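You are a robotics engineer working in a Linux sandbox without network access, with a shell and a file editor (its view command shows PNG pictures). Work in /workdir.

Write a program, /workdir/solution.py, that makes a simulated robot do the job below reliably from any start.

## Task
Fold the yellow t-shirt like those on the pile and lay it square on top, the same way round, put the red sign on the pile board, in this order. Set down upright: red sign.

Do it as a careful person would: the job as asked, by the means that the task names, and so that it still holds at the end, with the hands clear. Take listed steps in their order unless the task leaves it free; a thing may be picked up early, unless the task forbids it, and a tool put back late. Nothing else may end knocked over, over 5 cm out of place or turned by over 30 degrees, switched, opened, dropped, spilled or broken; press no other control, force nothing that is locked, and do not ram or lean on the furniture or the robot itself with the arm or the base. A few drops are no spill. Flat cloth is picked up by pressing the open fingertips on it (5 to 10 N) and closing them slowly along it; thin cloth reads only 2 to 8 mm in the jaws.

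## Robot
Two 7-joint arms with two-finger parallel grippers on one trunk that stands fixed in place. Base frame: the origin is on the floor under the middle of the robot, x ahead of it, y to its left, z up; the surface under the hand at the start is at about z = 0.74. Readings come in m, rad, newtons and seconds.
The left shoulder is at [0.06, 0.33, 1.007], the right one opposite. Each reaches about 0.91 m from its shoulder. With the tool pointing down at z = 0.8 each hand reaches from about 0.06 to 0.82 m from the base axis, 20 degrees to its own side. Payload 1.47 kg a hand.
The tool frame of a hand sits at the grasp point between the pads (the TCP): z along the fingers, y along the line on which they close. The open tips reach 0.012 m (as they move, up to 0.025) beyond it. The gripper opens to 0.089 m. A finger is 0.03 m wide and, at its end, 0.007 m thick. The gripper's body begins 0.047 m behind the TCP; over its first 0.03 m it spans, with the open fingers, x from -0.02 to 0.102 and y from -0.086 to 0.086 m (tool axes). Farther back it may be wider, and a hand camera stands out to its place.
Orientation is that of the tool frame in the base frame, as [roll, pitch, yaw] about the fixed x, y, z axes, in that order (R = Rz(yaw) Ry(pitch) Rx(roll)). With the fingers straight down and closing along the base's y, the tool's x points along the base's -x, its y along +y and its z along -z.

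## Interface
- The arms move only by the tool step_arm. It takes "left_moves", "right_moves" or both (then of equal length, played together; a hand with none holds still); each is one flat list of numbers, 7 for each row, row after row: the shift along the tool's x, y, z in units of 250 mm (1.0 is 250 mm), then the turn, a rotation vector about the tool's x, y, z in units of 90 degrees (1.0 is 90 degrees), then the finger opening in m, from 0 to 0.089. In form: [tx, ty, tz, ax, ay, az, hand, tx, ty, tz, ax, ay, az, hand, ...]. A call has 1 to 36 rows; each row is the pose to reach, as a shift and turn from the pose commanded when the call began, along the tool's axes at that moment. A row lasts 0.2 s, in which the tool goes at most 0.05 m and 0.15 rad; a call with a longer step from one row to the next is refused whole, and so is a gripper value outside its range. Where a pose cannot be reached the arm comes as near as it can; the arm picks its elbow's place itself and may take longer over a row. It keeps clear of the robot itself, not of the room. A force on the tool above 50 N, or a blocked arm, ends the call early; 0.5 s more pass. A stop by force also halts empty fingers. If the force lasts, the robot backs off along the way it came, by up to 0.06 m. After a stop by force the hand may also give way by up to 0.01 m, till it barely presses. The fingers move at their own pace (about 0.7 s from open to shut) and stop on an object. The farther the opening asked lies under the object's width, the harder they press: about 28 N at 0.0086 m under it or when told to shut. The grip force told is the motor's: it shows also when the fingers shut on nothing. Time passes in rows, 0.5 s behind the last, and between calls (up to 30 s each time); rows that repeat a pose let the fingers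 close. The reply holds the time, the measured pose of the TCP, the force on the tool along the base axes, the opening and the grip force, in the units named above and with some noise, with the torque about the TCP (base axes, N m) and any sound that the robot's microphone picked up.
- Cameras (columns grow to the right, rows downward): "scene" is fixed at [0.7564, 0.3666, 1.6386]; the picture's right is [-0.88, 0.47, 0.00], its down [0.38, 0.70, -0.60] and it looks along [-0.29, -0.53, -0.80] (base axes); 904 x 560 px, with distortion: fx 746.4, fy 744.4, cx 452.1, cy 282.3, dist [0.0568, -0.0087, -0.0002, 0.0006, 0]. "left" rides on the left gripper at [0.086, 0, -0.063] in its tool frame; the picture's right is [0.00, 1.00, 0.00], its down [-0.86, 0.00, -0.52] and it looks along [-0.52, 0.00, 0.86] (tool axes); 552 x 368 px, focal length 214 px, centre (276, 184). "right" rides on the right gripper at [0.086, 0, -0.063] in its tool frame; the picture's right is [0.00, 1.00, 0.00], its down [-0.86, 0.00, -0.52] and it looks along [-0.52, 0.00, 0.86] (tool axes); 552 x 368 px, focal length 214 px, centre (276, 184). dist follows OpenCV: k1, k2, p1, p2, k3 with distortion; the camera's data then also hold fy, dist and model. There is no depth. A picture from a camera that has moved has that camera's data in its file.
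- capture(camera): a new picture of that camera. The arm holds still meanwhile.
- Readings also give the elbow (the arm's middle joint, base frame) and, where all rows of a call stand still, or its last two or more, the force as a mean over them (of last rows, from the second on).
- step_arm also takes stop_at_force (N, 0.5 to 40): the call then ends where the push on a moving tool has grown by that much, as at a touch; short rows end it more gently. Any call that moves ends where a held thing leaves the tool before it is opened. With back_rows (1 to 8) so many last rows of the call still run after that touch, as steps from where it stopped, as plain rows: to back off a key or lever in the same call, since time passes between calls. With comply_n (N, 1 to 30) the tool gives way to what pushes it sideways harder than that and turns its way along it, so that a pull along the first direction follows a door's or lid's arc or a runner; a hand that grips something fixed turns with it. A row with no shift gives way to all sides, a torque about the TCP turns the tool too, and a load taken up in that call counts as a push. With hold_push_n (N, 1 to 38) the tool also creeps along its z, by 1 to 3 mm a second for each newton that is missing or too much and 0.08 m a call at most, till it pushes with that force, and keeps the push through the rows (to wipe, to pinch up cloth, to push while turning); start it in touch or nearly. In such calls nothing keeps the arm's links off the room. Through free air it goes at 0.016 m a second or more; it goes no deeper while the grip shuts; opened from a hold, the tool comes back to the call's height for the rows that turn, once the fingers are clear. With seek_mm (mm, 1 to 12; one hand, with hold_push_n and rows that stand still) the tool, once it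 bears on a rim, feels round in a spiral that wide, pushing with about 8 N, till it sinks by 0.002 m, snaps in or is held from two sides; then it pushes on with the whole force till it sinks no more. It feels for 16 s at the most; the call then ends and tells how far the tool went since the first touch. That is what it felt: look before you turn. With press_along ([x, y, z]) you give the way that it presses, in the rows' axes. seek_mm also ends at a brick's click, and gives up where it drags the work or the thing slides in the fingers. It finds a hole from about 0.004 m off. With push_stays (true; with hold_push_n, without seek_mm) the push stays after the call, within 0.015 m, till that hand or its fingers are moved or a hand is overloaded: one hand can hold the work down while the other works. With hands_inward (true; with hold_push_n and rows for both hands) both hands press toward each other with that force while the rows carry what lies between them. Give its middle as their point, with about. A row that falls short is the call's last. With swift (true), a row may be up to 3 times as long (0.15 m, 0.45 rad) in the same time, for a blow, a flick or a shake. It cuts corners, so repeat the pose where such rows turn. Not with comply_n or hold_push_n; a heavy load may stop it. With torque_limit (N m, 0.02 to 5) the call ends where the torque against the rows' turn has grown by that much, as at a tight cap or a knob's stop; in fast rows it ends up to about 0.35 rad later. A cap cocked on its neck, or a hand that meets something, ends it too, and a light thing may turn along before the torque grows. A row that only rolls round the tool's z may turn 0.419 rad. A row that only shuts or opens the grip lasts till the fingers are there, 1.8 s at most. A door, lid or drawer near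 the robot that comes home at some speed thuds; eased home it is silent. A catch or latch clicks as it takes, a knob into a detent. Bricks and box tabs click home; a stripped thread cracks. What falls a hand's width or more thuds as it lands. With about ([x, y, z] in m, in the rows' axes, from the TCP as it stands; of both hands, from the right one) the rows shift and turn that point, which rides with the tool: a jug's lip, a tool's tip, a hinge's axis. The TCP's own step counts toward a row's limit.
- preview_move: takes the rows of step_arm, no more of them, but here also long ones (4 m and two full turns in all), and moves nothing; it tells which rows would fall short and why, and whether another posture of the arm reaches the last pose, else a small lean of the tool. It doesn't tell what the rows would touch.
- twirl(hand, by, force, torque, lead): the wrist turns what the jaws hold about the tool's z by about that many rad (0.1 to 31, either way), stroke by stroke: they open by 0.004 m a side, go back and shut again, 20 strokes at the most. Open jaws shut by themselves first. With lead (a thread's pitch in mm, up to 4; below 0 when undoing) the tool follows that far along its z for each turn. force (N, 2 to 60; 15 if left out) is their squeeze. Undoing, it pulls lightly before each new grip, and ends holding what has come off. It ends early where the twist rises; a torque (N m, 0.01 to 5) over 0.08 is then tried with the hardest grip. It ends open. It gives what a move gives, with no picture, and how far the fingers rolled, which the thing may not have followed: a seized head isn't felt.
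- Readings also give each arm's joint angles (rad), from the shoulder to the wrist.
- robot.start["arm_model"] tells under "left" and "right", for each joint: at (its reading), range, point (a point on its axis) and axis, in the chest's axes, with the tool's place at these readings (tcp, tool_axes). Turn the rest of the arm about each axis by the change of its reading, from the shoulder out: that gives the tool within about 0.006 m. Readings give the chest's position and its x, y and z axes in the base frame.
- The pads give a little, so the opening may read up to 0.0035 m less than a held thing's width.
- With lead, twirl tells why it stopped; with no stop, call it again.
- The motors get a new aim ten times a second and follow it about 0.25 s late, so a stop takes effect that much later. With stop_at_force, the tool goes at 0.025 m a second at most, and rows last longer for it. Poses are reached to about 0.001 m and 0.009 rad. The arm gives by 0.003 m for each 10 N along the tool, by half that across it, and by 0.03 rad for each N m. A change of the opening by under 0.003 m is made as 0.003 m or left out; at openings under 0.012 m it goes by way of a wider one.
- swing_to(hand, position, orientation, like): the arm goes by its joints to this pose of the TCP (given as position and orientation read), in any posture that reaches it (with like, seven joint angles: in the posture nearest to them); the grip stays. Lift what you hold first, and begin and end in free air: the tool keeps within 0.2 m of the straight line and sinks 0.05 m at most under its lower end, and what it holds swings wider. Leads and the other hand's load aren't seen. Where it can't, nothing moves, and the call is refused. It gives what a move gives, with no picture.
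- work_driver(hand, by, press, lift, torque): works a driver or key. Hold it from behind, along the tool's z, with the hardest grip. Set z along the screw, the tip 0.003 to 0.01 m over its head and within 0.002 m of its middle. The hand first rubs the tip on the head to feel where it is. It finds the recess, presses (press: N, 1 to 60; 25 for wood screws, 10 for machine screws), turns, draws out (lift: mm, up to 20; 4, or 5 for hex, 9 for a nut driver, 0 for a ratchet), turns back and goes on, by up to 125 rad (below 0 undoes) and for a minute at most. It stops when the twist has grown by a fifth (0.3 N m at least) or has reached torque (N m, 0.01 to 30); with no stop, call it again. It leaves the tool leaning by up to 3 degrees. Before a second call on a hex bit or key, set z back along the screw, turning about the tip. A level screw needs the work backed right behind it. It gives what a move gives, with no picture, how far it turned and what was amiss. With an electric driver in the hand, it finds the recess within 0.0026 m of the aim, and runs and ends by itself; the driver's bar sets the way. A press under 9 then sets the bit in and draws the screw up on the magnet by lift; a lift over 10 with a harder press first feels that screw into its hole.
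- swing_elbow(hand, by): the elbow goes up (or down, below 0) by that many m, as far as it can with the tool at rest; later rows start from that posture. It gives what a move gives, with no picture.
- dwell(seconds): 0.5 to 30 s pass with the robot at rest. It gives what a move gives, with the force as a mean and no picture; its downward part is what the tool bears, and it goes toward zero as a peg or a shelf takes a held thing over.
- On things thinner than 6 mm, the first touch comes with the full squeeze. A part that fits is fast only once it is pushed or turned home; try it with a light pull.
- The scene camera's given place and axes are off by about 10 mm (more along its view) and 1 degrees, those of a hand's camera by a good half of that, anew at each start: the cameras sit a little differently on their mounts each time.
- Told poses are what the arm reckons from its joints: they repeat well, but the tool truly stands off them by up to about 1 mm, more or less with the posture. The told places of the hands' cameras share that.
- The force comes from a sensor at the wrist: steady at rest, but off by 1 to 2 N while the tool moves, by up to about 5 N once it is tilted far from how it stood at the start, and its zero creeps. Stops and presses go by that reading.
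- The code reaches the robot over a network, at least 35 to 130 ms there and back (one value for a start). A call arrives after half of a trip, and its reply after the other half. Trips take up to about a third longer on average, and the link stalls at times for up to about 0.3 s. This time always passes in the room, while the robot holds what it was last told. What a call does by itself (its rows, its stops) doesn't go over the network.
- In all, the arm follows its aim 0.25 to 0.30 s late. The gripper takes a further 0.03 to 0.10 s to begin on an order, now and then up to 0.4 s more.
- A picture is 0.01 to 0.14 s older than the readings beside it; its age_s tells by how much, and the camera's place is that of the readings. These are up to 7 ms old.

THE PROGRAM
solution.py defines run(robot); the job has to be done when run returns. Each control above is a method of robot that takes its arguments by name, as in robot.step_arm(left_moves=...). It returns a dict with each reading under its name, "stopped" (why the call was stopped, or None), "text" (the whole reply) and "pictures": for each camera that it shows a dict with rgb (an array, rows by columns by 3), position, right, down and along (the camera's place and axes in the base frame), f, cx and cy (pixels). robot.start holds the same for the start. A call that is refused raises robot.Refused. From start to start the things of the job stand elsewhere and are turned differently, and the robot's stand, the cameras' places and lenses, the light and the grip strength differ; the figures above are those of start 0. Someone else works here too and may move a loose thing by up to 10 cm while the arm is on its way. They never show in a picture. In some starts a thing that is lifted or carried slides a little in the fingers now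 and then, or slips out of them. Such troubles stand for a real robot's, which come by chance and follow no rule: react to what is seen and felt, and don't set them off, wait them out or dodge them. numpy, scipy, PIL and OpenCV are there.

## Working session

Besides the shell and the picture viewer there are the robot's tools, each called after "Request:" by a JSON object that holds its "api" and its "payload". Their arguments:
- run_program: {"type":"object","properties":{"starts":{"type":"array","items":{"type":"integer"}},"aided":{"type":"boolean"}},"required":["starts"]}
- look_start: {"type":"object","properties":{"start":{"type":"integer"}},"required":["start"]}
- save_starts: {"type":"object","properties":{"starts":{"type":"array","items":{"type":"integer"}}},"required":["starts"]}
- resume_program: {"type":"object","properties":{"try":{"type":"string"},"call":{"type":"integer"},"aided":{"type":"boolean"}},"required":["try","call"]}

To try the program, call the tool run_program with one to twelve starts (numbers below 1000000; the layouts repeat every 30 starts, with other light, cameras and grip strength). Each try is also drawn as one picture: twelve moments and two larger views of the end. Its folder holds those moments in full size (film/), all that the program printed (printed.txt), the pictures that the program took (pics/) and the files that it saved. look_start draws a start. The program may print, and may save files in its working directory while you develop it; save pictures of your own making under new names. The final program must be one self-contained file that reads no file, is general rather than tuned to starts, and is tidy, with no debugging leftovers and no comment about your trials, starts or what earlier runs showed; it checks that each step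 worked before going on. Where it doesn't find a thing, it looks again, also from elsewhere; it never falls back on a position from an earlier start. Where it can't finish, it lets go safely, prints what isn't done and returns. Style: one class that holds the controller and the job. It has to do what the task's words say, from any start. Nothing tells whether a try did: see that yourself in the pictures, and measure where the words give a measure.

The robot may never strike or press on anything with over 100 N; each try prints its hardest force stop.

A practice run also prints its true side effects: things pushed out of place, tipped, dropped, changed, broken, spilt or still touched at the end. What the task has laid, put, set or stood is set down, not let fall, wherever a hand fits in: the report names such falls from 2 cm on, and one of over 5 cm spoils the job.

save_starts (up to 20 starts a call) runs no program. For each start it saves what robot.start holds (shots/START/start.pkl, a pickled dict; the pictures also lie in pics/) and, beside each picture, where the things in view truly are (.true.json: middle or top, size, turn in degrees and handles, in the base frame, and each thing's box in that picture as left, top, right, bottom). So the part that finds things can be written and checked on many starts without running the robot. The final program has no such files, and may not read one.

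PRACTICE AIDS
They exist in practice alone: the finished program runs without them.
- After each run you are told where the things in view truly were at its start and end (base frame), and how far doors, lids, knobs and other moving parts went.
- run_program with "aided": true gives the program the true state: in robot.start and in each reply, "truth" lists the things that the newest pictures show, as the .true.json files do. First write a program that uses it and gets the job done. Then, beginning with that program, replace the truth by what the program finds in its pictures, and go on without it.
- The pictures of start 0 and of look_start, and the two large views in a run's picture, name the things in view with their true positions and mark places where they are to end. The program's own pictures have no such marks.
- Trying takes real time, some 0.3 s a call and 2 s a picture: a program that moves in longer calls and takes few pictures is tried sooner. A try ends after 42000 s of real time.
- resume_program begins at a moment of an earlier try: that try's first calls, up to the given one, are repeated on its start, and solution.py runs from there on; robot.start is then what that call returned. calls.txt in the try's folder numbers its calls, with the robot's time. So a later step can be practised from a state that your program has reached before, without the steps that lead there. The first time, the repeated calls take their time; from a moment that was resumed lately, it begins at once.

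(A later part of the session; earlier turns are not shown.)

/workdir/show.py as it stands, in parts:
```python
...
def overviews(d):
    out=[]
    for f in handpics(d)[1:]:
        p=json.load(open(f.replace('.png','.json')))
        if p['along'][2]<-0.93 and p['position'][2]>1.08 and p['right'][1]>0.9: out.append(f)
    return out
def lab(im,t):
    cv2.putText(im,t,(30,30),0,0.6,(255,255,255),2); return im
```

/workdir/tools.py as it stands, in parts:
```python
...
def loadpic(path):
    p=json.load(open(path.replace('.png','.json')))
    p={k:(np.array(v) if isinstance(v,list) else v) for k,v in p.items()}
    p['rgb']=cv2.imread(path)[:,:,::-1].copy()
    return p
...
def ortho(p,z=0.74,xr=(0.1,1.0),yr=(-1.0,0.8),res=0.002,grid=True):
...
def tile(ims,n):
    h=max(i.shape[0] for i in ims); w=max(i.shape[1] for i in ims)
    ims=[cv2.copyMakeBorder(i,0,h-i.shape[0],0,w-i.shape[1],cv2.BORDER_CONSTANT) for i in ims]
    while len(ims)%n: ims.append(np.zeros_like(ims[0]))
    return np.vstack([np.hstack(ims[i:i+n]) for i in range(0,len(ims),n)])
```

```bash
cd /workdir && cat lib.py && cat e.py && cat tools.py && cat show.py && cat mock.py && cat kin.py && head -c 600 starts.py
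```

```text
L, R = "left", "right"
OTHER = {L: R, R: L}
UP = np.array([0, 0, 1.0])
def V(*a): return np.array(a, float)
def shirt(b, cam):
    r = b.robot.capture(camera=cam)
    for t in r["truth"]:
        if t["name"] == "yellow t-shirt":
            log("snap", cam, t["own_corners"], t["neck"], t["lies_open"], t["top_z"])
            return np.array(t["own_corners"] + [t["neck"]])
    log("snap", cam, "not seen")
    if cam != "scene": return shirt(b, "scene")
def hold_rot(h, yaw, tilt=25):
    return hand(h, yaw, (tilt * 0.7, -SIDE[h] * tilt * 0.7))
def setup(b):
    T = {t["name"]: t for t in b.robot.start["truth"] if "centre" in t}
    b.c = np.array(T["yellow t-shirt"]["centre"])
    b.xe = b.c[0] - 0.235
    b.yc = b.c[1] - 0.03
    b.X = b.xe + 0.13
    b.T = T
    for h in (R, L):
        b.swing(h, [0.42, SIDE[h] * 0.3, 1.1], hand(h, 90), [0.1, -0.3, 0, 1.8, 0, 1.0, -1.4])
def take(b, h, pick):
    s = SIDE[h]
    P = pick(shirt(b, h))
    b.move({h: (P + [0, s * 0.10, 0.015], inward(h, 90), 0.08)}, {h: (P + [0, -s * 0.003, 0.015],)}, {h: (None, None, 0.0)})
def swap(b, h):
    o = OTHER[h]; s = SIDE[h]; X, Y = b.X, b.yc
    b.move({h: ([X, Y + s * 0.10, 1.2], inward(h, 45)), o: ([X, Y - s * 0.10, 1.12], inward(o, 40))},
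           {o: (None, None, 0.06), "n": 2},
           {h: ([X, Y + s * 0.03, 1.35], hold_rot(h, 90)), o: ([X, Y - s * 0.30, 0.95], inward(o, 100), 0.08)})
def first(b):
    c = b.c
    b.move({L: ([c[0], c[1], 0.92], hand(L, 90), 0.05), R: ([b.X, -0.25, 1.0], inward(R, 100))})
    b.move({L: ([c[0], c[1], 0.81],)}, {L: (None, None, 0.0)}, {L: ([b.X, b.yc + 0.03, 1.25], hold_rot(L, 90))})
    def lowest(P):
        b.k = 2 + np.argmin(P[2:4, 2]); return P[b.k]
    take(b, R, lowest)
    swap(b, R)
def face(b, h, k):
    """spin holder h so that corner k faces the other hand"""
    o = OTHER[h]
    P = shirt(b, o)
    d = P[k] - b.pos[h]
    turn = np.degrees(np.arctan2(SIDE[o], 0) - np.arctan2(d[1], d[0])) * SIDE[h]
    yaw = (90 + turn + 10) % 360 - 10
    yaw = min(yaw, 310)
    n = int(abs(yaw - 90) / 20) + 1
    b.move(*[{h: (None, hold_rot(h, 90 + (yaw - 90) * (i + 1) / n))} for i in range(n)], turn=0.4)
    return yaw
def unspin(b, h, yaw):
    n = int(abs(yaw - 90) / 20) + 1
    b.move(*[{h: (None, hold_rot(h, yaw + (90 - yaw) * (i + 1) / n))} for i in range(n)], turn=0.4)
def stretch(b, w, z=1.2, tilt=25, x=None):
    x = x or b.X
    b.move({h: ([x, b.yc + SIDE[h] * w / 2, z], inward(h, tilt)) for h in HANDS})
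    b.move({h: ([x, b.yc + SIDE[h] * (w / 2 + 0.12), z],) for h in HANDS}, step=0.01, stop_at_force=2)
    w = b.pos[L][1] - b.pos[R][1]
    log("width", w)
    shirt(b, L); shirt(b, R); shirt(b, "scene")
    return w - 0.015
def both(b, x, z, w, lean=0, g=None, tilt=15):
    return {h: ([x, b.yc + SIDE[h] * w / 2, z], hand(h, 90, (lean, -SIDE[h] * tilt)), g) for h in HANDS}
def overview(b):
    b.move({L: ([b.xe + 0.30, b.yc + 0.05, 1.08], hand(L, 0, (-15, 0)), 0.089), R: ([b.xe + 0.1, -0.3, 1.05], hand(R, 90), 0.089)})
    P = shirt(b, L); shirt(b, "scene")
    return P
def lay_toward(b, w, end=0.07):
    xe = b.xe
    b.move(both(b, xe + 0.43, 1.18, w, 30), both(b, xe + 0.43, 1.13, w, 30), dict(both(b, xe + end + 0.06, 0.82, w, 0), step=0.035), dict(both(b, xe + end, 0.785, w, -10), step=0.03))
    shirt(b, "scene")
    b.move(dict(both(b, xe + end, 0.785, w, -10, 0.035), n=2), both(b, xe + end - 0.01, 0.88, w + 0.04, -10))
    return overview(b)
def lay_away(b, w, end=0.42):
    xe = b.xe
    b.move(both(b, xe - 0.04, 1.2, w, 0), both(b, xe - 0.04, 0.9, w, 0), both(b, xe + end - 0.05, 0.86, w, 15), both(b, xe + end, 0.82 if w > 0.35 else 0.785, w, 20))
    shirt(b, "scene")
    z = b.pos[L][2]
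    b.move(dict(both(b, xe + end, z, w, 20, 0.035), n=2), both(b, xe + end, 0.92, w + 0.02, 20))
    return overview(b)
def pinch(b, spots, opening=0.04, force=7, rows=5):
    """spots: hand -> (xy, rot)"""
    def at(h, z):
        p, r = spots[h]
        return V(p[0], p[1], z) - r[:, 2] * 0.025
    b.move({h: (at(h, 0.82), spots[h][1], opening) for h in spots}, {h: (at(h, 0.744),) for h in spots})
    b.move({h: (None, None, opening) for h in spots} | {"n": 2}, {h: (None, None, 0.0) for h in spots} | {"n": rows, "slow": True}, hold_push_n=force)
def arc(p, q, height, r0, r1, n=6, z1=0.755):
    out = []
    rv = Rot.from_matrix(r0.T @ r1).as_rotvec()
    for k in range(1, n + 1):
        a = np.pi * k / n; s = (1 - np.cos(a)) / 2
        r = r0 @ Rot.from_rotvec(rv * k / n).as_matrix()
        xy = p[:2] + s * (q[:2] - p[:2])
        out.append((V(*xy, 0.742 + (z1 - 0.742) * s + height * np.sin(a)) - r[:, 2] * 0.025, r))
    return out
def fold(b, jobs, yaw=0, lean=30, look=True):
    """jobs: hand -> (from, to); closing along y"""
    r0 = {h: hand(h, yaw) for h in jobs}
    pinch(b, {h: (jobs[h][0], r0[h]) for h in jobs})
    A = {}
    for h, (p, q) in jobs.items():
        A[h] = arc(p, q, 0.35 * np.linalg.norm((q - p)[:2]), r0[h], hand(h, yaw, (0, lean * np.sign(p[1] - q[1]))))
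    b.move(*[{h: A[h][k] for h in jobs} for k in range(6)])
    shirt(b, "scene")
    b.move({h: (None, None, 0.025) for h in jobs} | {"n": 2}, {h: (b.pos[h] - b.rot[h][:, 2] * 0.05,) for h in jobs}, {h: (b.pos[h] + [0, 0, 0.15], r0[h]) for h in jobs})
    for h in jobs: shirt(b, h)
def sleeves(b):
    first(b)
    k = 5 - b.k
    yaw = face(b, R, k)
    take(b, L, lambda P: P[k])
    unspin(b, R, yaw)
    return stretch(b, 0.34)
def side(P, s):
    H = P[:2][np.argmax(s * P[:2, 1])]; S = P[2:4][np.argmax(s * P[2:4, 1])]
    return H, S, P[:2, 1].mean()
def foldX(b, P, half=0.09):
    for h in HANDS:
        s = SIDE[h]
        H, S, yc = side(P, s)
        yn = P[4, 1]
        p = S + [0.03, -s * 0.015, 0]
        fold(b, {h: (p, V(p[0], 2 * (yn + s * half) - p[1], 0))})
        p = H + [-0.03, -s * 0.012, 0]
        fold(b, {h: (p, V(p[0], 2 * (yc + s * half) - p[1], 0))})
        b.move({h: ([b.xe + 0.15, s * 0.3, 1.0],)})
    overview(b)
def foldY(b, P, half=0.09):
    for s in (1, -1):
        far, near = (L, R) if s > 0 else (R, L)
        H, S, yc = side(P, s)
        yn = P[4, 1]
        p = S + [0.03, -s * 0.015, 0]; p2 = H + [-0.03, -s * 0.012, 0]
        b.move({far: ([p2[0] - 0.05, SIDE[far] * 0.22, 0.95], hand(far, 0)), near: ([p[0], SIDE[near] * 0.15, 0.95], hand(near, 0))})
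        fold(b, {near: (p, V(p[0], 2 * (yn + s * half) - p[1], 0)), far: (p2, V(p2[0], 2 * (yc + s * half) - p2[1], 0))})
        b.move({h: ([b.pos[h][0], SIDE[h] * 0.22, 0.98],) for h in HANDS})
    overview(b)
def V1(b): foldX(b, lay_toward(b, sleeves(b)))
def V2(b): foldY(b, lay_toward(b, sleeves(b), 0.05))
def V3(b): lay_away(b, sleeves(b))
def V4(b):
    w = sleeves(b); xc = b.xe + 0.24
    def pose(a, y, z, g=None):
        d = V(np.sin(np.radians(a)), np.cos(np.radians(a)), 0) * w / 2
        c = V(xc, y, z)
        return {L: (c + d, hand(L, 90 - a, (a / 3 * min(1, (z - 0.65) * 2), 0)), g), R: (c - d, hand(R, 90 + a), g)}
    b.move(pose(30, b.yc, 1.2), pose(60, b.yc, 1.2), pose(85, b.yc - 0.15, 1.15), pose(85, b.yc + 0.08, 0.86), pose(85, b.yc + 0.14, 0.81))
    shirt(b, "scene")
    b.move({h: (None, None, 0.035) for h in HANDS} | {"n": 2}, {h: (b.pos[h] + [0, 0, 0.1],) for h in HANDS}, {R: ([0.35, -0.2, 1.0],)})
    overview(b)
def V5(b):
    first(b)
    kA = int(np.argmin(shirt(b, L)[:2, 2]))
    take(b, L, lambda P: P[kA])
    w = stretch(b, 0.46)
    xe = b.xe
    b.move(both(b, xe + 0.36, 1.06, w, 15), both(b, xe + 0.36, 1.0, w, 15), both(b, xe + 0.08, 0.80, w))
    shirt(b, "scene")
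    b.move({L: (None, None, 0.04), "n": 2}, {L: (b.pos[L] + [0, 0.03, 0.1],)}, {L: ([b.xe + 0.30, b.yc + 0.05, 1.08], hand(L, 0, (-15, 0)), 0.089)})
    P = shirt(b, L)
    p = P[5 - b.k]; d = P[4] - p; d[2] = 0; d /= np.linalg.norm(d)
    yaw = np.degrees(np.arctan2(d[1], d[0])) % 180
    pinch(b, {L: (p + 0.02 * d, hand(L, yaw))})
    b.move({h: (b.pos[h] + [0, 0, 0.1],) for h in HANDS})
    lay_toward(b, stretch(b, 0.34))
def V6(b):
    first(b)
    kA = int(np.argmin(shirt(b, L)[:2, 2]))
    take(b, L, lambda P: P[kA])
    swap(b, L)
    b.move({R: ([b.X, b.yc - 0.28, 1.08], inward(R, 110))})
    for yaw in (150, 210, 270):
        shirt(b, R)
        b.move(*[{L: (None, hold_rot(L, yaw - 40 + 20 * i))} for i in range(3)], turn=0.4)
    shirt(b, R)
    unspin(b, L, 270)
    yaw = face(b, L, 1 - kA)
    take(b, R, lambda P: P[1 - kA])
    unspin(b, L, yaw)
    P = lay_away(b, stretch(b, 0.22), 0.45)
def run(robot):
    b = Base(robot)
    n = STARTS[tuple(robot.start["left_position"][:2])]
    log("wall", time.time())
    setup(b)
    {11: V1, 4: V1, 15: V2, 16: V2, 13: V3, 14: V4, 25: V4, 9: V5, 19: V5, 21: V6, 26: V6, 27: V1}[n](b)
    log("wall", time.time())
import pickle,json,numpy as np,cv2,os,glob
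def loadpic(path):
    p=json.load(open(path.replace('.png','.json')))
    p={k:(np.array(v) if isinstance(v,list) else v) for k,v in p.items()}
    p['rgb']=cv2.imread(path)[:,:,::-1].copy()
    return p
def project(p,P):
    d=np.asarray(P,float)-p['position']
    z=d@p['along']; x=d@p['right']/z; y=d@p['down']/z
    if 'dist' in p and p['dist'] is not None:
        k1,k2,p1,p2,k3=p['dist']; r=x*x+y*y; s=1+k1*r+k2*r*r+k3*r**3
        x,y=x*s+2*p1*x*y+p2*(r+2*x*x),y*s+p1*(r+2*y*y)+2*p2*x*y
    u=p['cx']+p['f']*x; v=p['cy']+p.get('fy',p['f'])*y
    u=np.where(z>0.01,u,-1e4)
    return np.stack([u,v],-1)
def ortho(p,z=0.74,xr=(0.1,1.0),yr=(-1.0,0.8),res=0.002,grid=True):
    xs=np.arange(xr[1],xr[0],-res); ys=np.arange(yr[1],yr[0],-res)
    X,Y=np.meshgrid(xs,ys,indexing='ij')
    uv=project(p,np.stack([X,Y,np.full_like(X,z)],-1)).astype(np.float32)
    im=cv2.remap(p['rgb'],uv[...,0]-.5,uv[...,1]-.5,cv2.INTER_CUBIC)[:,:,::-1].copy()
    if grid:
        for x in np.arange(np.ceil(xr[0]*10)/10,xr[1],0.1):
            for y in np.arange(np.ceil(yr[0]*10)/10,yr[1],0.1):
                cv2.circle(im,(int((yr[1]-y)/res),int((xr[1]-x)/res)),1,(255,0,255),-1)
            cv2.putText(im,f'{x:.1f}',(0,int((xr[1]-x)/res)+4),0,0.4,(255,0,255))
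        for y in np.arange(np.ceil(yr[0]*10)/10,yr[1],0.1):
            cv2.putText(im,f'{y:.1f}',(int((yr[1]-y)/res)-12,12),0,0.4,(255,0,255))
    return im
def tile(ims,n):
    h=max(i.shape[0] for i in ims); w=max(i.shape[1] for i in ims)
    ims=[cv2.copyMakeBorder(i,0,h-i.shape[0],0,w-i.shape[1],cv2.BORDER_CONSTANT) for i in ims]
    while len(ims)%n: ims.append(np.zeros_like(ims[0]))
    return np.vstack([np.hstack(ims[i:i+n]) for i in range(0,len(ims),n)])
import sys
from tools import *
def handpics(d,cam='left'):
    return sorted(glob.glob(f'{d}/pics/*_{cam}.png'))
def overviews(d):
    out=[]
    for f in handpics(d)[1:]:
        p=json.load(open(f.replace('.png','.json')))
        if p['along'][2]<-0.93 and p['position'][2]>1.08 and p['right'][1]>0.9: out.append(f)
    return out
def lab(im,t):
    cv2.putText(im,t,(30,30),0,0.6,(255,255,255),2); return im
"""Dry run of solution.py against a stand-in robot: catches Python errors and over-long rows."""
import sys,pickle,json,numpy as np,runpy
from scipy.spatial.transform import Rotation as Rot
class Refused(Exception): pass
class Mock:
    Refused=Refused
    def __init__(s,n):
        s.start=pickle.load(open(f'/workdir/shots/{n}/start.pkl','rb'))
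        s.start['truth']=[t for c in ('scene','left','right') for t in json.load(open(f'/workdir/shots/{n}/pics/000_{c}.true.json'))['things']]
        s.r=dict(s.start); s.t=0
    def reply(s):
        s.r['time_s']=s.t; s.r['text']=''; return dict(s.r)
    def capture(s,camera): return s.reply()
    def dwell(s,seconds): s.t+=seconds; return s.reply()
    def swing_to(s,hand,position,orientation,like=None):
        s.r[hand+'_position']=position; s.r[hand+'_orientation']=orientation; return s.reply()
    def step_arm(s,left_moves=None,right_moves=None,**kw):
        for h,m in (('left',left_moves),('right',right_moves)):
            if m is None: continue
            m=np.array(m).reshape(-1,7); assert len(m)<=36
            P=np.vstack([np.zeros(3),m[:,:3]*.25]); Q=Rot.from_rotvec(np.vstack([np.zeros(3),m[:,3:6]*np.pi/2]))
            k=3 if kw.get('swift') else 1
            d=np.linalg.norm(np.diff(P,axis=0),axis=1); rv=(Q[:-1].inv()*Q[1:]).as_rotvec(); a=np.linalg.norm(rv,axis=1)
            roll=(np.linalg.norm(rv[:,:2],axis=1)<0.01)&(d<0.001)
            assert d.max()<=0.05*k and (a<=np.where(roll,0.419,0.15*k)).all(),(d,a)
            assert m[:,6].min()>=0 and m[:,6].max()<=0.089
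            R=Rot.from_euler('xyz',s.r[h+'_orientation'])
            s.r[h+'_position']=(s.r[h+'_position']+R.apply(P[-1])).round(4).tolist(); s.r[h+'_orientation']=(R*Q[-1]).as_euler('xyz').tolist(); s.r[h+'_width']=m[-1,6]
            n=len(m)
        s.t+=0.2*n+0.5
        return s.reply()
if __name__=='__main__':
    for n in map(int,sys.argv[1:]):
        m=Mock(n); runpy.run_path('/workdir/solution.py')['run'](m); print(n,'ok',round(m.t))
import pickle,numpy as np
from scipy.spatial.transform import Rotation as Rot
from base import down,frame
S=pickle.load(open('/workdir/shots/0/start.pkl','rb'))
M=S['arm_model']; CH=np.array([0,0,1.007])
def rod(a,t):
    K=np.array([[0,-a[2],a[1]],[a[2],0,-a[0]],[-a[1],a[0],0]]); return np.eye(3)+np.sin(t)*K+(1-np.cos(t))*K@K
def fk(h,q):
    m=M[h]; R=np.eye(3); t=np.zeros(3); P=[];A=[]
    for i in range(7):
        a=np.array(m['axis'][i]); a/=np.linalg.norm(a); p=np.array(m['point'][i])
        P.append(R@p+t+CH); A.append(R@a)
        r=rod(a,q[i]-m['at'][i]); t=R@(p-r@p)+t; R=R@r
    return R@np.array(m['tcp'])+t+CH, R@np.array(m['tool_axes']).T, np.array(P),np.array(A)
def ik(h,p,R,q=None,it=100):
    m=M[h]; q=np.array(M['left']['at'] if q is None and h=='left' else (m['at'] if q is None else q)); rg=np.array(m['range'])
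    for _ in range(it):
        x,r,P,A=fk(h,q); e=np.r_[np.array(p)-x,0.3*Rot.from_matrix(R@r.T).as_rotvec()]
        if np.linalg.norm(e)<3e-4: break
        J=np.vstack([np.cross(A,x-P).T,0.3*A.T])
        d=J.T@np.linalg.solve(J@J.T+4e-4*np.eye(6),e); d*=min(1,0.2/np.abs(d).max())
        q=np.clip(q+d,rg[:,0]+.03,rg[:,1]-.03)
    return q,np.linalg.norm(e)
if __name__=='__main__':
    for pitch in (0,30,45,60,90):
        for yaw in (0,-45,-90):
            out=[]
            for xy in ((0.4,0.08),(0.5,0.08),(0.5,0.3),(0.6,0.2),(0.7,0.2),(0.78,0.2),(0.7,-0.2)):
                zs=[z for z in np.arange(0.75,1.8,0.05) if ik('left',[*xy,z],down(yaw,pitch),it=60)[1]<1e-3]
                out.append(f'{xy}:{min(zs):.2f}-{max(zs):.2f}' if zs else f'{xy}:none')
            print(pitch,yaw,*out)
STARTS = {(0.4527, 0.0959): 0, (0.4935, 0.0838): 1, (0.3889, 0.0451): 2, (0.3669, 0.1364): 3, (0.3863, 0.0643): 4, (0.4572, 0.0726): 5, (0.4472, 0.1186): 6, (0.4352, 0.1582): 7, (0.4282, 0.1755): 8, (0.4467, 0.1214): 9, (0.3698, 0.1286): 10, (0.4445, 0.128): 11, (0.3749, 0.1132): 12, (0.3882, 0.0516): 13, (0.3872, 0.0583): 14, (0.4467, 0.122): 15, (0.4542, 0.0874): 16, (0.3797, 0.0948): 17, (0.4609, 0.0442): 18, (0.4442, 0.1278): 19, (0.3758, 0.111): 20, (0.4455, 0.1246): 21, (0.3785, 0.1013): 22, (0.4426, 0.1373): 23, (0.435, 0.1567): 24, (0.3838, 0.0777): 25, (0.507, 0.0594): 26, (0.4498, 0.
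```

```bash
cd /workdir && ls runs runs/006_start9 runs/006_start9/pics v && cat runs/006_start9/log.txt | cut -c1-220 | head -80
```

```text
runs:
003_start0
004_start0
004_start11
004_start15
005_start14
006_start11
006_start13
006_start14
006_start15
006_start16
006_start19
006_start21
006_start25
006_start26
006_start27
006_start4
006_start9

runs/006_start9:
calls.txt
film
film.png
log.txt
pics
printed.txt
solution.py

runs/006_start9/pics:
000_left.json
000_left.png
000_right.json
000_right.png
000_scene.json
000_scene.png
007_right.json
007_right.png
012_left.json
012_left.png
013_left.json
013_left.png
019_left.json
019_left.png
020_right.json
020_right.png
021_scene.json
021_scene.png
023_scene.json
023_scene.png
025_left.json
025_left.png
033_left.json
033_left.png
034_right.json
034_right.png
035_scene.json
035_scene.png
038_scene.json
038_scene.png
042_left.json
042_left.png
043_scene.json
043_scene.png

v:
a.png
m0.png
m12.png
m18.png
m6.png
wall 1798776002.3208244
swing right 2.1 [0.122, -0.386, -0.03, 2.04, -0.012, 1.491, -1.473] None
swing left 4.2 [0.117, -0.389, -0.026, 2.044, -0.01, 1.489, -1.478] None
t=7.6 real=3.5 rows=13 None | l [0.5199, 0.0811, 0.9201] w=0.05 g=0.1 f=[-0.2, 0.1, -0.1] q=[0.3, 0.2, 0.2, 1.9, -0.1, 1.0, -1.0] | r [0.4142, -0.2499, 1.0006] w=0.0887 g=0.1 f=[-0.5, 0.0, -1.5] q=[0.1, 0.3, -0.6, 2.4, 1
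t=16.4 real=315.2 rows=15 None | l [0.4142, 0.0813, 1.2506] w=0.0065 g=12.4 f=[0.0, 0.1, -1.2] q=[0.3, -0.4, 0.2, 1.7, 0.2, 1.4, -1.1]
snap right [[0.399, 0.019, 1.069], [0.429, 0.052, 1.139], [0.474, 0.095, 1.002], [0.357, 0.097, 0.964]] [0.428, 0.137, 1.025] 0.13 1.258
t=24.4 real=265.8 rows=10 None | r [0.357, 0.1002, 0.9797] w=0.0029 g=4.8 f=[-0.4, -0.3, -1.1] q=[0.7, 0.1, -0.1, 2.5, 2.1, 1.3, -2.7]
t=29.6 real=164.6 rows=17 None | l [0.4153, 0.3499, 0.95] w=0.0796 g=0.1 f=[-0.4, -0.7, -0.8] q=[-0.1, 0.7, -0.7, 2.1, 1.2, 2.4, -2.9] | r [0.4135, 0.0218, 1.3506] w=0.0029 g=4.8 f=[-0.1, -0.5, -1.1] q=[0.6, 0.1, 0.2, 0.
snap left [[0.386, 0.038, 1.048], [0.474, 0.033, 0.885], [0.374, 0.058, 0.902], [0.416, 0.004, 1.341]] [0.401, 0.028, 1.124] 0.12 1.377
snap left [[0.384, 0.036, 1.049], [0.476, 0.023, 0.885], [0.372, 0.054, 0.902], [0.416, 0.004, 1.341]] [0.399, 0.026, 1.124] 0.13 1.377
t=38.6 real=225.2 rows=10 None | l [0.4769, 0.019, 0.9015] w=0.0029 g=6.8 f=[-0.3, -0.7, -0.7] q=[0.5, 0.5, -0.4, 2.3, 1.8, 1.7, -2.7]
t=41.1 real=71.0 rows=9 None | l [0.4142, 0.2823, 1.1996] w=0.0029 g=6.7 f=[0.4, -0.1, -0.8] q=[0.4, -0.4, -0.4, 1.8, 0.3, 1.7, -1.5] | r [0.4139, -0.178, 1.2005] w=0.0029 g=5.6 f=[0.2, 0.2, -0.5] q=[0.4, -0.4, -0.2, 1.8
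t=43.7 real=61.0 rows=12 stopped in row 5 (right hand): the force on the tool changed by as much as was asked; the commanded pose now lies on the row's line, as far along as the tool got | l [0.4145, 0.3215, 1.2] w=0.002
      TEXT stopped in row 5 (right hand): the force on the tool changed by as much as was asked; the commanded pose now lies on the row's line, as far along as the tool got
width 0.5401
snap left [[0.434, 0.056, 1.022], [0.415, 0.324, 1.171], [0.401, 0.165, 0.921], [0.413, -0.235, 1.188]] [0.408, -0.075, 1.005] 0.15 1.224
snap right [[0.432, 0.056, 1.019], [0.415, 0.324, 1.171], [0.401, 0.164, 0.921], [0.413, -0.235, 1.188]] [0.409, -0.075, 1.005] 0.14 1.224
snap scene [[0.431, 0.056, 1.02], [0.415, 0.324, 1.171], [0.402, 0.166, 0.921], [0.413, -0.235, 1.188]] [0.408, -0.075, 1.005] 0.14 1.224
t=48.1 real=103.8 rows=17 None | l [0.3622, 0.3162, 0.8] w=0.0029 g=6.5 f=[0.2, -1.1, -0.2] q=[0.3, -0.2, -0.4, 2.8, 0.3, 0.6, -1.9] | r [0.3635, -0.2102, 0.8006] w=0.0029 g=4.9 f=[0.2, 0.6, -0.3] q=[0.4, -0.2, -0.1, 2.8
snap scene [[0.525, 0.058, 0.746], [0.362, 0.324, 0.772], [0.612, 0.175, 0.743], [0.364, -0.229, 0.791]] [0.533, -0.071, 0.742] 0.56 0.828
t=52.9 real=125.2 rows=17 None | l [0.584, 0.103, 1.0786] w=0.0883 g=0.0 f=[0.6, 0.0, 0.1] q=[0.4, 0.8, -0.2, 0.6, 0.2, 2.1, -2.8]
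snap left [[0.528, 0.051, 0.746], [0.327, 0.289, 0.747], [0.606, 0.177, 0.744], [0.364, -0.229, 0.791]] [0.541, -0.079, 0.742] 0.6 0.824
t=56.0 real=73.7 rows=12 None | l [0.6004, 0.1603, 0.7686] w=0.0405 g=0.0 f=[0.0, 0.2, 0.0] q=[0.7, 0.6, -0.4, 1.8, 0.4, 0.8, -1.8]
t=58.6 real=71.9 rows=7 None | l [0.6012, 0.1593, 0.7669] w=0.0029 g=25.8 f=[-1.1, 0.0, 6.1] q=[0.7, 0.6, -0.4, 1.8, 0.4, 0.8, -1.8]
t=59.9 real=32.4 rows=3 None | l [0.5998, 0.1598, 0.8627] w=0.0029 g=25.4 f=[-0.2, -0.4, -0.4] q=[0.7, 0.5, -0.5, 1.8, 0.3, 1.0, -1.7] | r [0.3638, -0.2114, 0.9006] w=0.0029 g=5.6 f=[0.1, 0.1, -0.7] q=[0.3, -0.5, -0.1, 2
t=62.3 real=62.9 rows=9 None | l [0.413, 0.2233, 1.1952] w=0.0025 g=25.6 f=[0.1, -0.3, -0.8] q=[0.7, -0.4, -0.5, 1.8, 0.2, 1.6, -1.3] | r [0.4143, -0.1189, 1.1994] w=0.0029 g=5.2 f=[0.1, 0.0, -1.3] q=[0.4, -0.3, -0.1, 1.
t=66.4 real=77.5 rows=13 stopped in row 10 (left hand): the force on the tool changed by as much as was asked; the commanded pose now lies on the row's line, as far along as the tool got | l [0.4129, 0.2982, 1.1954] w=0.
      TEXT stopped in row 10 (left hand): the force on the tool changed by as much as was asked; the commanded pose now lies on the row's line, as far along as the tool got
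width 0.493
snap left [[0.4, -0.124, 0.908], [0.408, 0.173, 0.863], [0.413, 0.303, 1.173], [0.415, -0.211, 1.187]] [0.429, 0.053, 1.122] 0.13 1.223
snap right [[0.398, -0.124, 0.908], [0.408, 0.173, 0.863], [0.413, 0.303, 1.174], [0.415, -0.211, 1.187]] [0.428, 0.053, 1.122] 0.12 1.223
snap scene [[0.397, -0.123, 0.908], [0.408, 0.173, 0.863], [0.413, 0.303, 1.173], [0.415, -0.211, 1.187]] [0.428, 0.053, 1.122] 0.13 1.223
t=72.3 real=113.9 rows=25 None | l [0.3537, 0.2928, 0.7854] w=0.0025 g=25.8 f=[0.4, -1.1, -0.2] q=[0.7, -0.1, -0.8, 2.7, 0.3, 0.7, -1.8] | r [0.3539, -0.1869, 0.7856] w=0.0029 g=4.7 f=[0.0, 0.7, 0.2] q=[0.4, -0.0, -0.1, 
snap scene [[0.605, -0.109, 0.746], [0.652, 0.188, 0.746], [0.351, 0.302, 0.764], [0.353, -0.206, 0.777]] [0.418, 0.052, 0.746] 0.69 0.809
t=74.7 real=26.1 rows=5 None | l [0.3437, 0.3127, 0.8807] w=0.0344 g=0.0 f=[0.0, -0.3, -0.4] q=[0.6, -0.5, -0.7, 2.7, -0.0, 1.0, -1.6] | r [0.3439, -0.2078, 0.8798] w=0.0348 g=0.0 f=[0.2, -0.1, 0.1] q=[0.4, -0.3, -0.1, 2
t=78.1 real=3.8 rows=12 None | l [0.5836, 0.1023, 1.0795] w=0.0887 g=0.1 f=[0.1, -0.3, 0.4] q=[0.5, 0.8, -0.5, 0.5, 0.5, 2.1, -2.9] | r [0.3839, -0.3007, 1.0502] w=0.0883 g=0.0 f=[0.0, 0.0, 0.1] q=[0.2, -0.5, -0.1, 2.3, 
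snap left [[0.605, -0.11, 0.747], [0.652, 0.188, 0.746], [0.343, 0.297, 0.749], [0.352, -0.189, 0.744]] [0.418, 0.055, 0.747] 0.73 0.766
snap scene [[0.605, -0.11, 0.747], [0.652, 0.188, 0.746], [0.343, 0.297, 0.749], [0.352, -0.189, 0.744]] [0.418, 0.055, 0.747] 0.73 0.766
wall 1798777847.5934613
```

View /workdir/start0/pics/000_scene.png

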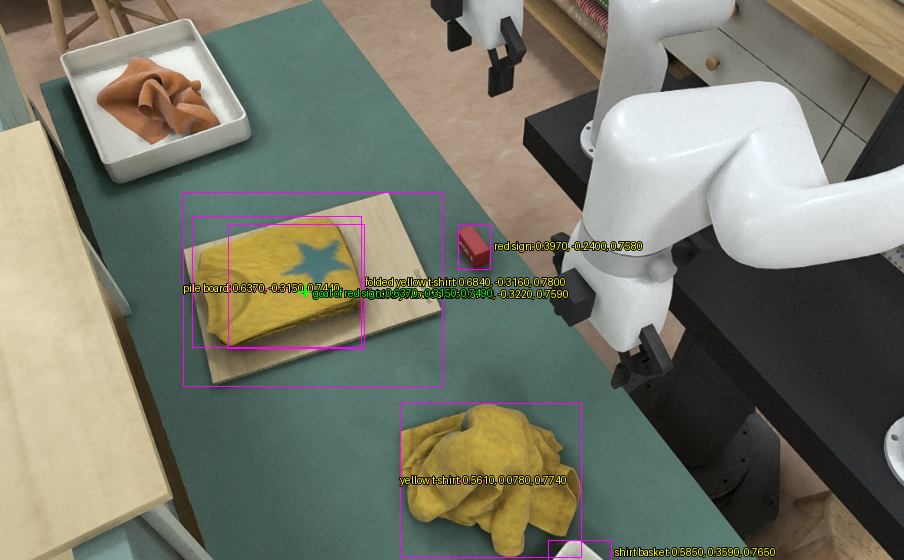

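```bash
cd /workdir && cat > /tmp/a.py <<'E'
from show import *
ims=[]
for d in sorted(glob.glob('runs/006_*')):
    for f in overviews(d):
        ims.append(lab(ortho(loadpic(f),0.742,(0.2,0.95),(-0.4,0.5),0.0025),f[9:16]+f[-12:-9]))
print(len(ims))
cv2.imwrite('v/a.png',tile(ims,5))
E
PYTHONPATH=. python3 /tmp/a.py
```

```text
Traceback (most recent call last):
  File "/tmp/a.py", line 1, in <module>
    from show import *
  File "/workdir/show.py", line 2, in <module>
    from tools import *
  File "/workdir/tools.py", line 1, in <module>
    import pickle,json,numpy as np,cv2,os,glob
ModuleNotFoundError: No module named 'cv2'
```

View /workdir/v/a.png

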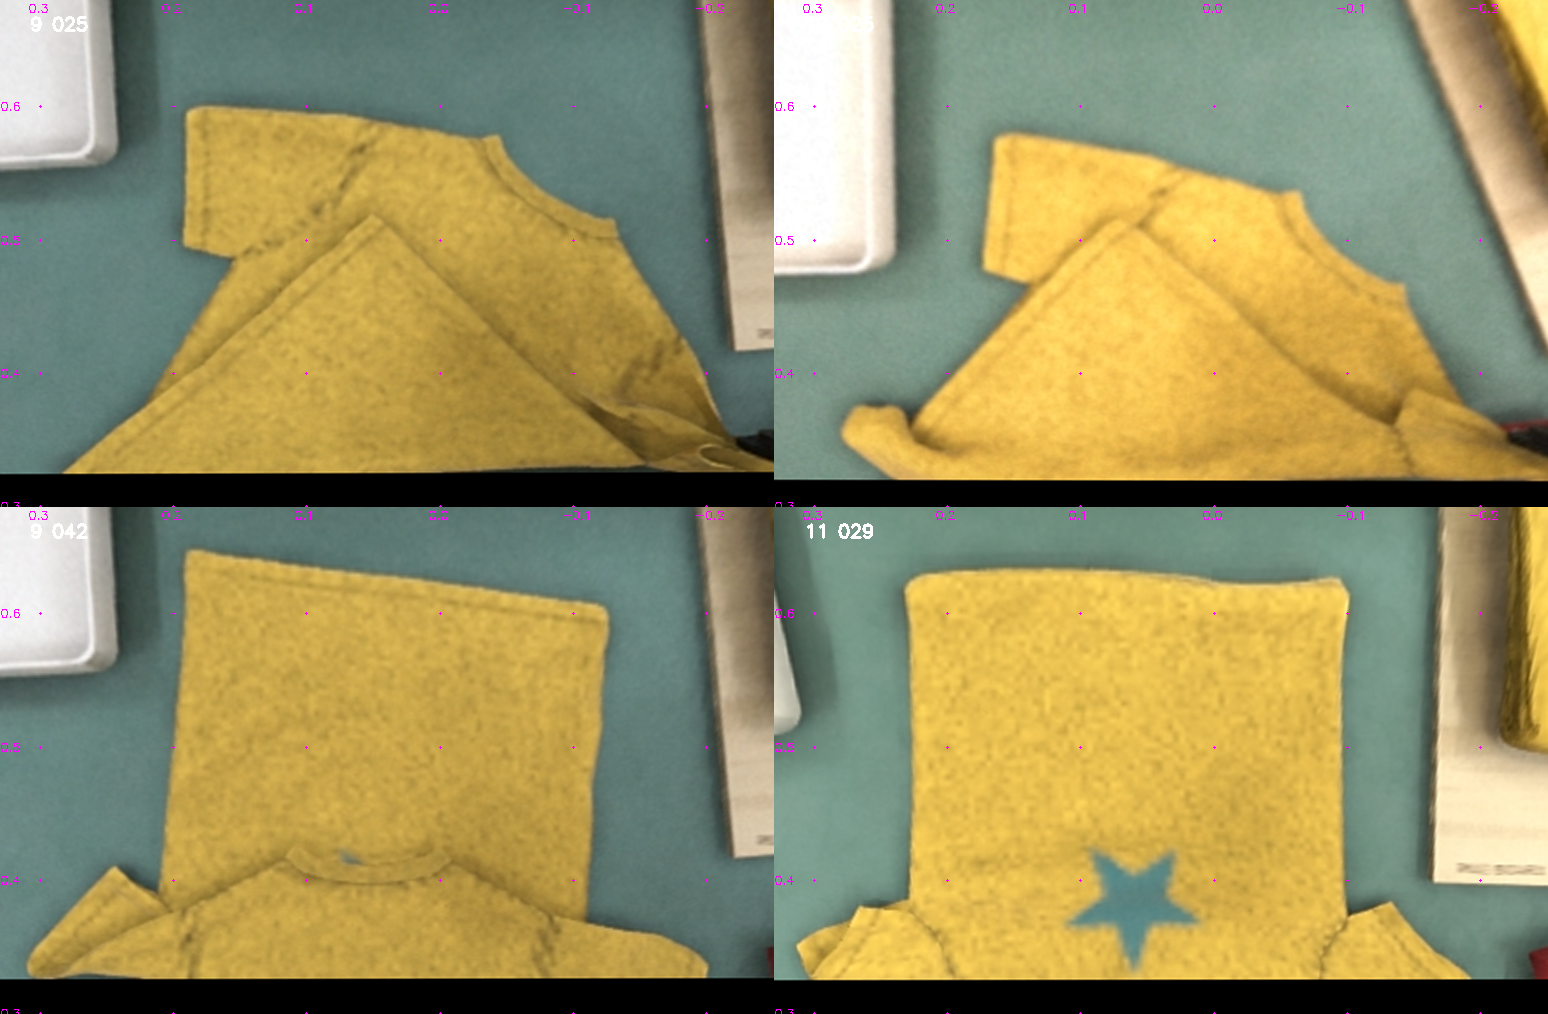

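```bash
cd /workdir && cat > a.py <<'E'
from show import *
ims=[]
for d in sorted(glob.glob('runs/006_*')):
    for f in overviews(d):
        ims.append(lab(ortho(loadpic(f),0.742,(0.25,0.85),(-0.35,0.45),0.0025),f[9:16]+f[-12:-9]))
print(len(ims))
cv2.imwrite('v/a.png',tile(ims,5))
import pickle
for n in range(0,30,3):
    s=pickle.load(open(f'shots/{n}/start.pkl','rb'))
    print(n,{c:{k:(np.round(v,3).tolist() if k!='model' else v) for k,v in p.items() if k in('f','fy','cx','cy','dist','model')} for c,p in s['pictures'].items() if c!='scene'})
print(s.keys()); print(s['pictures']['left'].keys()); print(s['arm_model']['left'])
E
python3 a.py
```

```text
19
0 {'right': {'f': 214.5, 'cx': 276.0, 'cy': 184.0}, 'left': {'f': 214.5, 'cx': 276.0, 'cy': 184.0}}
3 {'right': {'f': 214.5, 'cx': 276.0, 'cy': 184.0}, 'left': {'f': 214.5, 'cx': 276.0, 'cy': 184.0}}
6 {'right': {'f': 214.5, 'cx': 276.0, 'cy': 184.0}, 'left': {'f': 214.5, 'cx': 276.0, 'cy': 184.0}}
9 {'right': {'f': 214.5, 'cx': 276.0, 'cy': 184.0}, 'left': {'f': 214.5, 'cx': 276.0, 'cy': 184.0}}
12 {'right': {'f': 214.5, 'cx': 276.0, 'cy': 184.0}, 'left': {'f': 214.5, 'cx': 276.0, 'cy': 184.0}}
15 {'right': {'f': 214.5, 'cx': 276.0, 'cy': 184.0}, 'left': {'f': 214.5, 'cx': 276.0, 'cy': 184.0}}
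18 {'right': {'f': 214.5, 'cx': 276.0, 'cy': 184.0}, 'left': {'f': 214.5, 'cx': 276.0, 'cy': 184.0}}
21 {'right': {'f': 214.5, 'cx': 276.0, 'cy': 184.0}, 'left': {'f': 214.5, 'cx': 276.0, 'cy': 184.0}}
24 {'right': {'f': 214.5, 'cx': 276.0, 'cy': 184.0}, 'left': {'f': 214.5, 'cx': 276.0, 'cy': 184.0}}
27 {'right': {'f': 214.5, 'cx': 276.0, 'cy': 184.0}, 'left': {'f': 214.5, 'cx': 276.0, 'cy': 184.0}}
dict_keys(['stopped', 'text', 'time_s', 'left_position', 'left_orientation', 'left_ft_force', 'left_wrist_torque', 'left_width', 'left_grip_force', 'left_joint angles', 'left_elbow', 'right_position', 'right_orientation', 'right_ft_force', 'right_wrist_torque', 'right_width', 'right_grip_force', 'right_joint angles', 'right_elbow', 'chest position', 'chest axes', 'pictures', 'arm_model'])
dict_keys(['position', 'right', 'down', 'along', 'f', 'cx', 'cy', 'age_s', 'rgb'])
{'at': [0.47839, -0.10367, 0.03683, 1.93522, 0.00262, 1.31179, -2.62637], 'range': [[-3.05433, 3.05433], [-2.02458, 2.05949], [-3.05433, 3.05433], [-0.05236, 3.15905], [-3.05433, 3.05433], [-1.65806, 3.10669], [-3.05433, 3.05433]], 'point': [[0.06, 0.33, 0.0], [0.06, 0.33, 0.0], [0.0331, 0.344, 0.2914], [0.0785, 0.3182, 0.2969], [0.3839, 0.1454, 0.2834], [0.3839, 0.1454, 0.2834], [0.45, 0.1082, 0.1863]], 'axis': [[0.0, 0.0, -1.0], [0.4604, 0.8877, 0.0], [0.0919, -0.0477, -0.9946], [0.4925, 0.8703, 0.0038], [-0.8413, 0.475, 0.2579], [0.4919, 0.8706, 0.0012], [0.001, -0.002, 1.0]], 'slides': [False, False, False, False, False, False, False], 'tcp': [0.4498, 0.1085, 0.0365], 'tool_axes': [[-1.0, -0.0009, 0.001], [-0.0009, 1.0, 0.002], [-0.001, 0.002, -1.0]]}
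```

View /workdir/v/a.png

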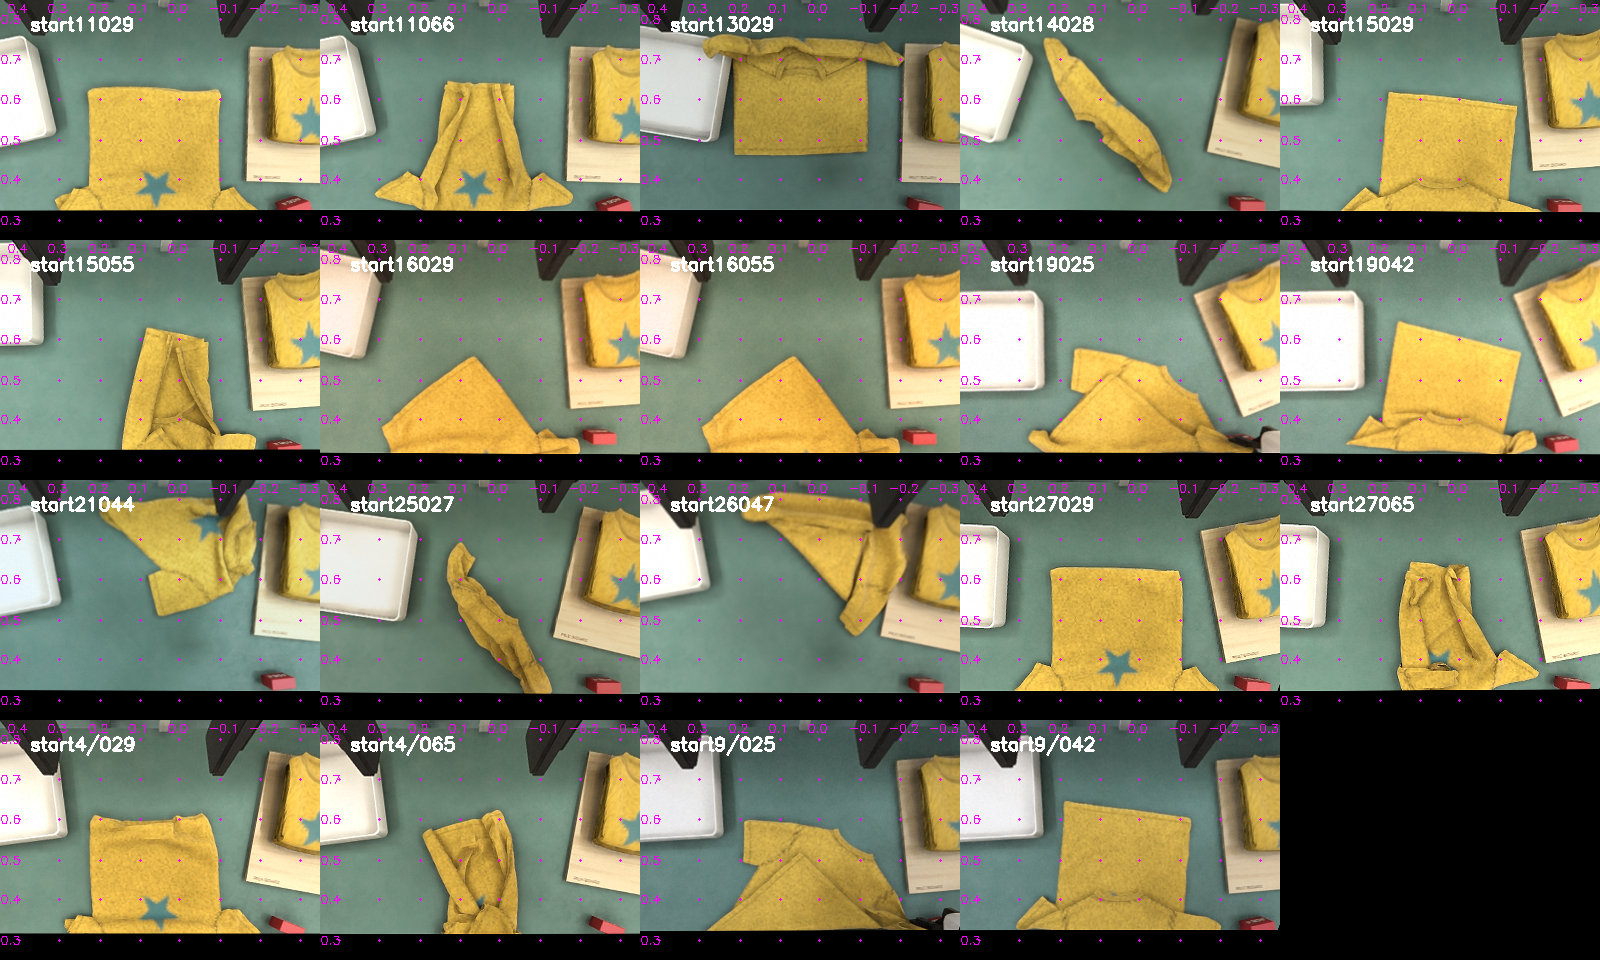

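View /workdir/runs/006_start9/pics/042_left.png

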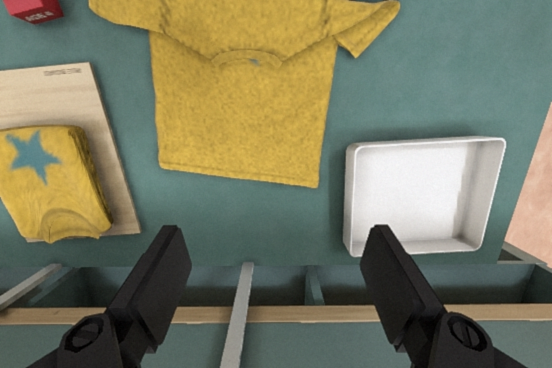

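```bash
cd /workdir && cat > a.py <<'E'
from show import *
ims=[]
for f in ['006_start11/pics/066_left','006_start15/pics/055_left','006_start27/pics/065_left','006_start9/pics/025_left','006_start19/pics/025_left','006_start13/pics/029_left']:
    xr=(0.3,0.7) if '13/' not in f else (0.42,0.82)
    ims.append(lab(ortho(loadpic('runs/'+f+'.png'),0.744,xr,(-0.22,0.28),0.0009),f[9:12]))
cv2.imwrite('v/a.png',tile(ims,3))
E
python3 a.py; grep -h -A1 "hold_push\|rows=7" runs/006_start{11,15,27,4}/log.txt | grep "rows=7" | sed 's/q=[^|]*//g' | cut -c1-200
```

```text
t=57.6 real=65.9 rows=7 None | l [0.387, 0.2764, 0.7672] w=0.0 g=22.6 f=[-0.1, -1.4, 6.4] 
t=73.4 real=154.2 rows=7 None | l [0.5888, 0.2057, 0.7666] w=0.008 g=2.9 f=[-0.4, -1.8, 6.9] 
t=81.5 real=2.9 rows=7 None | l [0.4341, 0.3001, 0.997] w=0.0252 g=0.1 f=[0.1, -0.2, 0.0] 
t=87.0 real=35.0 rows=7 None | r [0.3699, -0.1739, 0.7667] w=0.0 g=22.5 f=[0.1, 1.3, 5.1] 
t=102.8 real=116.4 rows=7 None | r [0.589, -0.0758, 0.7674] w=0.0077 g=3.7 f=[-0.4, 1.7, 6.6] 
t=28.4 real=79.1 rows=7 None | l [0.4141, 0.1278, 0.9214] w=0.0028 g=28.5 f=[-0.2, -1.0, -0.6] 
t=62.6 real=210.1 rows=7 None | l [0.5962, 0.1654, 0.7669] w=0.0049 g=4.8 f=[-1.0, -1.7, 7.1] | r [0.362, 0.2821, 0.7666] w=0.0021 g=22.7 f=[0.1, -2.1, 7.3] 
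t=79.7 real=67.9 rows=7 None | l [0.3652, -0.1802, 0.7644] w=0.0 g=5.5 f=[0.3, 2.9, 6.5] | r [0.5597, -0.118, 0.7671] w=0.0032 g=28.2 f=[-0.9, 0.2, 6.4] 
t=60.4 real=68.3 rows=7 None | l [0.3667, 0.2839, 0.7665] w=0.0022 g=15.2 f=[0.2, -1.4, 5.9] 
t=71.4 real=47.6 rows=7 None | l [0.5858, 0.1976, 0.767] w=0.0036 g=13.5 f=[-0.2, -1.8, 7.0] 
t=85.4 real=52.0 rows=7 None | r [0.3726, -0.171, 0.7669] w=0.0 g=15.8 f=[0.9, 0.6, 5.9] 
t=98.3 real=43.5 rows=7 None | r [0.5689, -0.0769, 0.767] w=0.004 g=16.2 f=[-0.5, 1.3, 6.3] 
t=58.7 real=59.1 rows=7 None | l [0.3644, 0.2648, 0.7684] w=0.0034 g=24.5 f=[0.2, -1.1, 6.4] 
t=70.0 real=39.5 rows=7 None | l [0.5859, 0.2023, 0.7649] w=0.0 g=19.3 f=[0.0, -1.1, 6.9] 
t=84.2 real=53.6 rows=7 None | r [0.3461, -0.1818, 0.7663] w=0.0019 g=26.4 f=[-1.4, 1.1, 9.1] 
t=100.7 real=122.5 rows=7 None | r [0.5741, -0.0406, 0.7664] w=0.0068 g=4.0 f=[0.1, 0.1, 6.9] 
```

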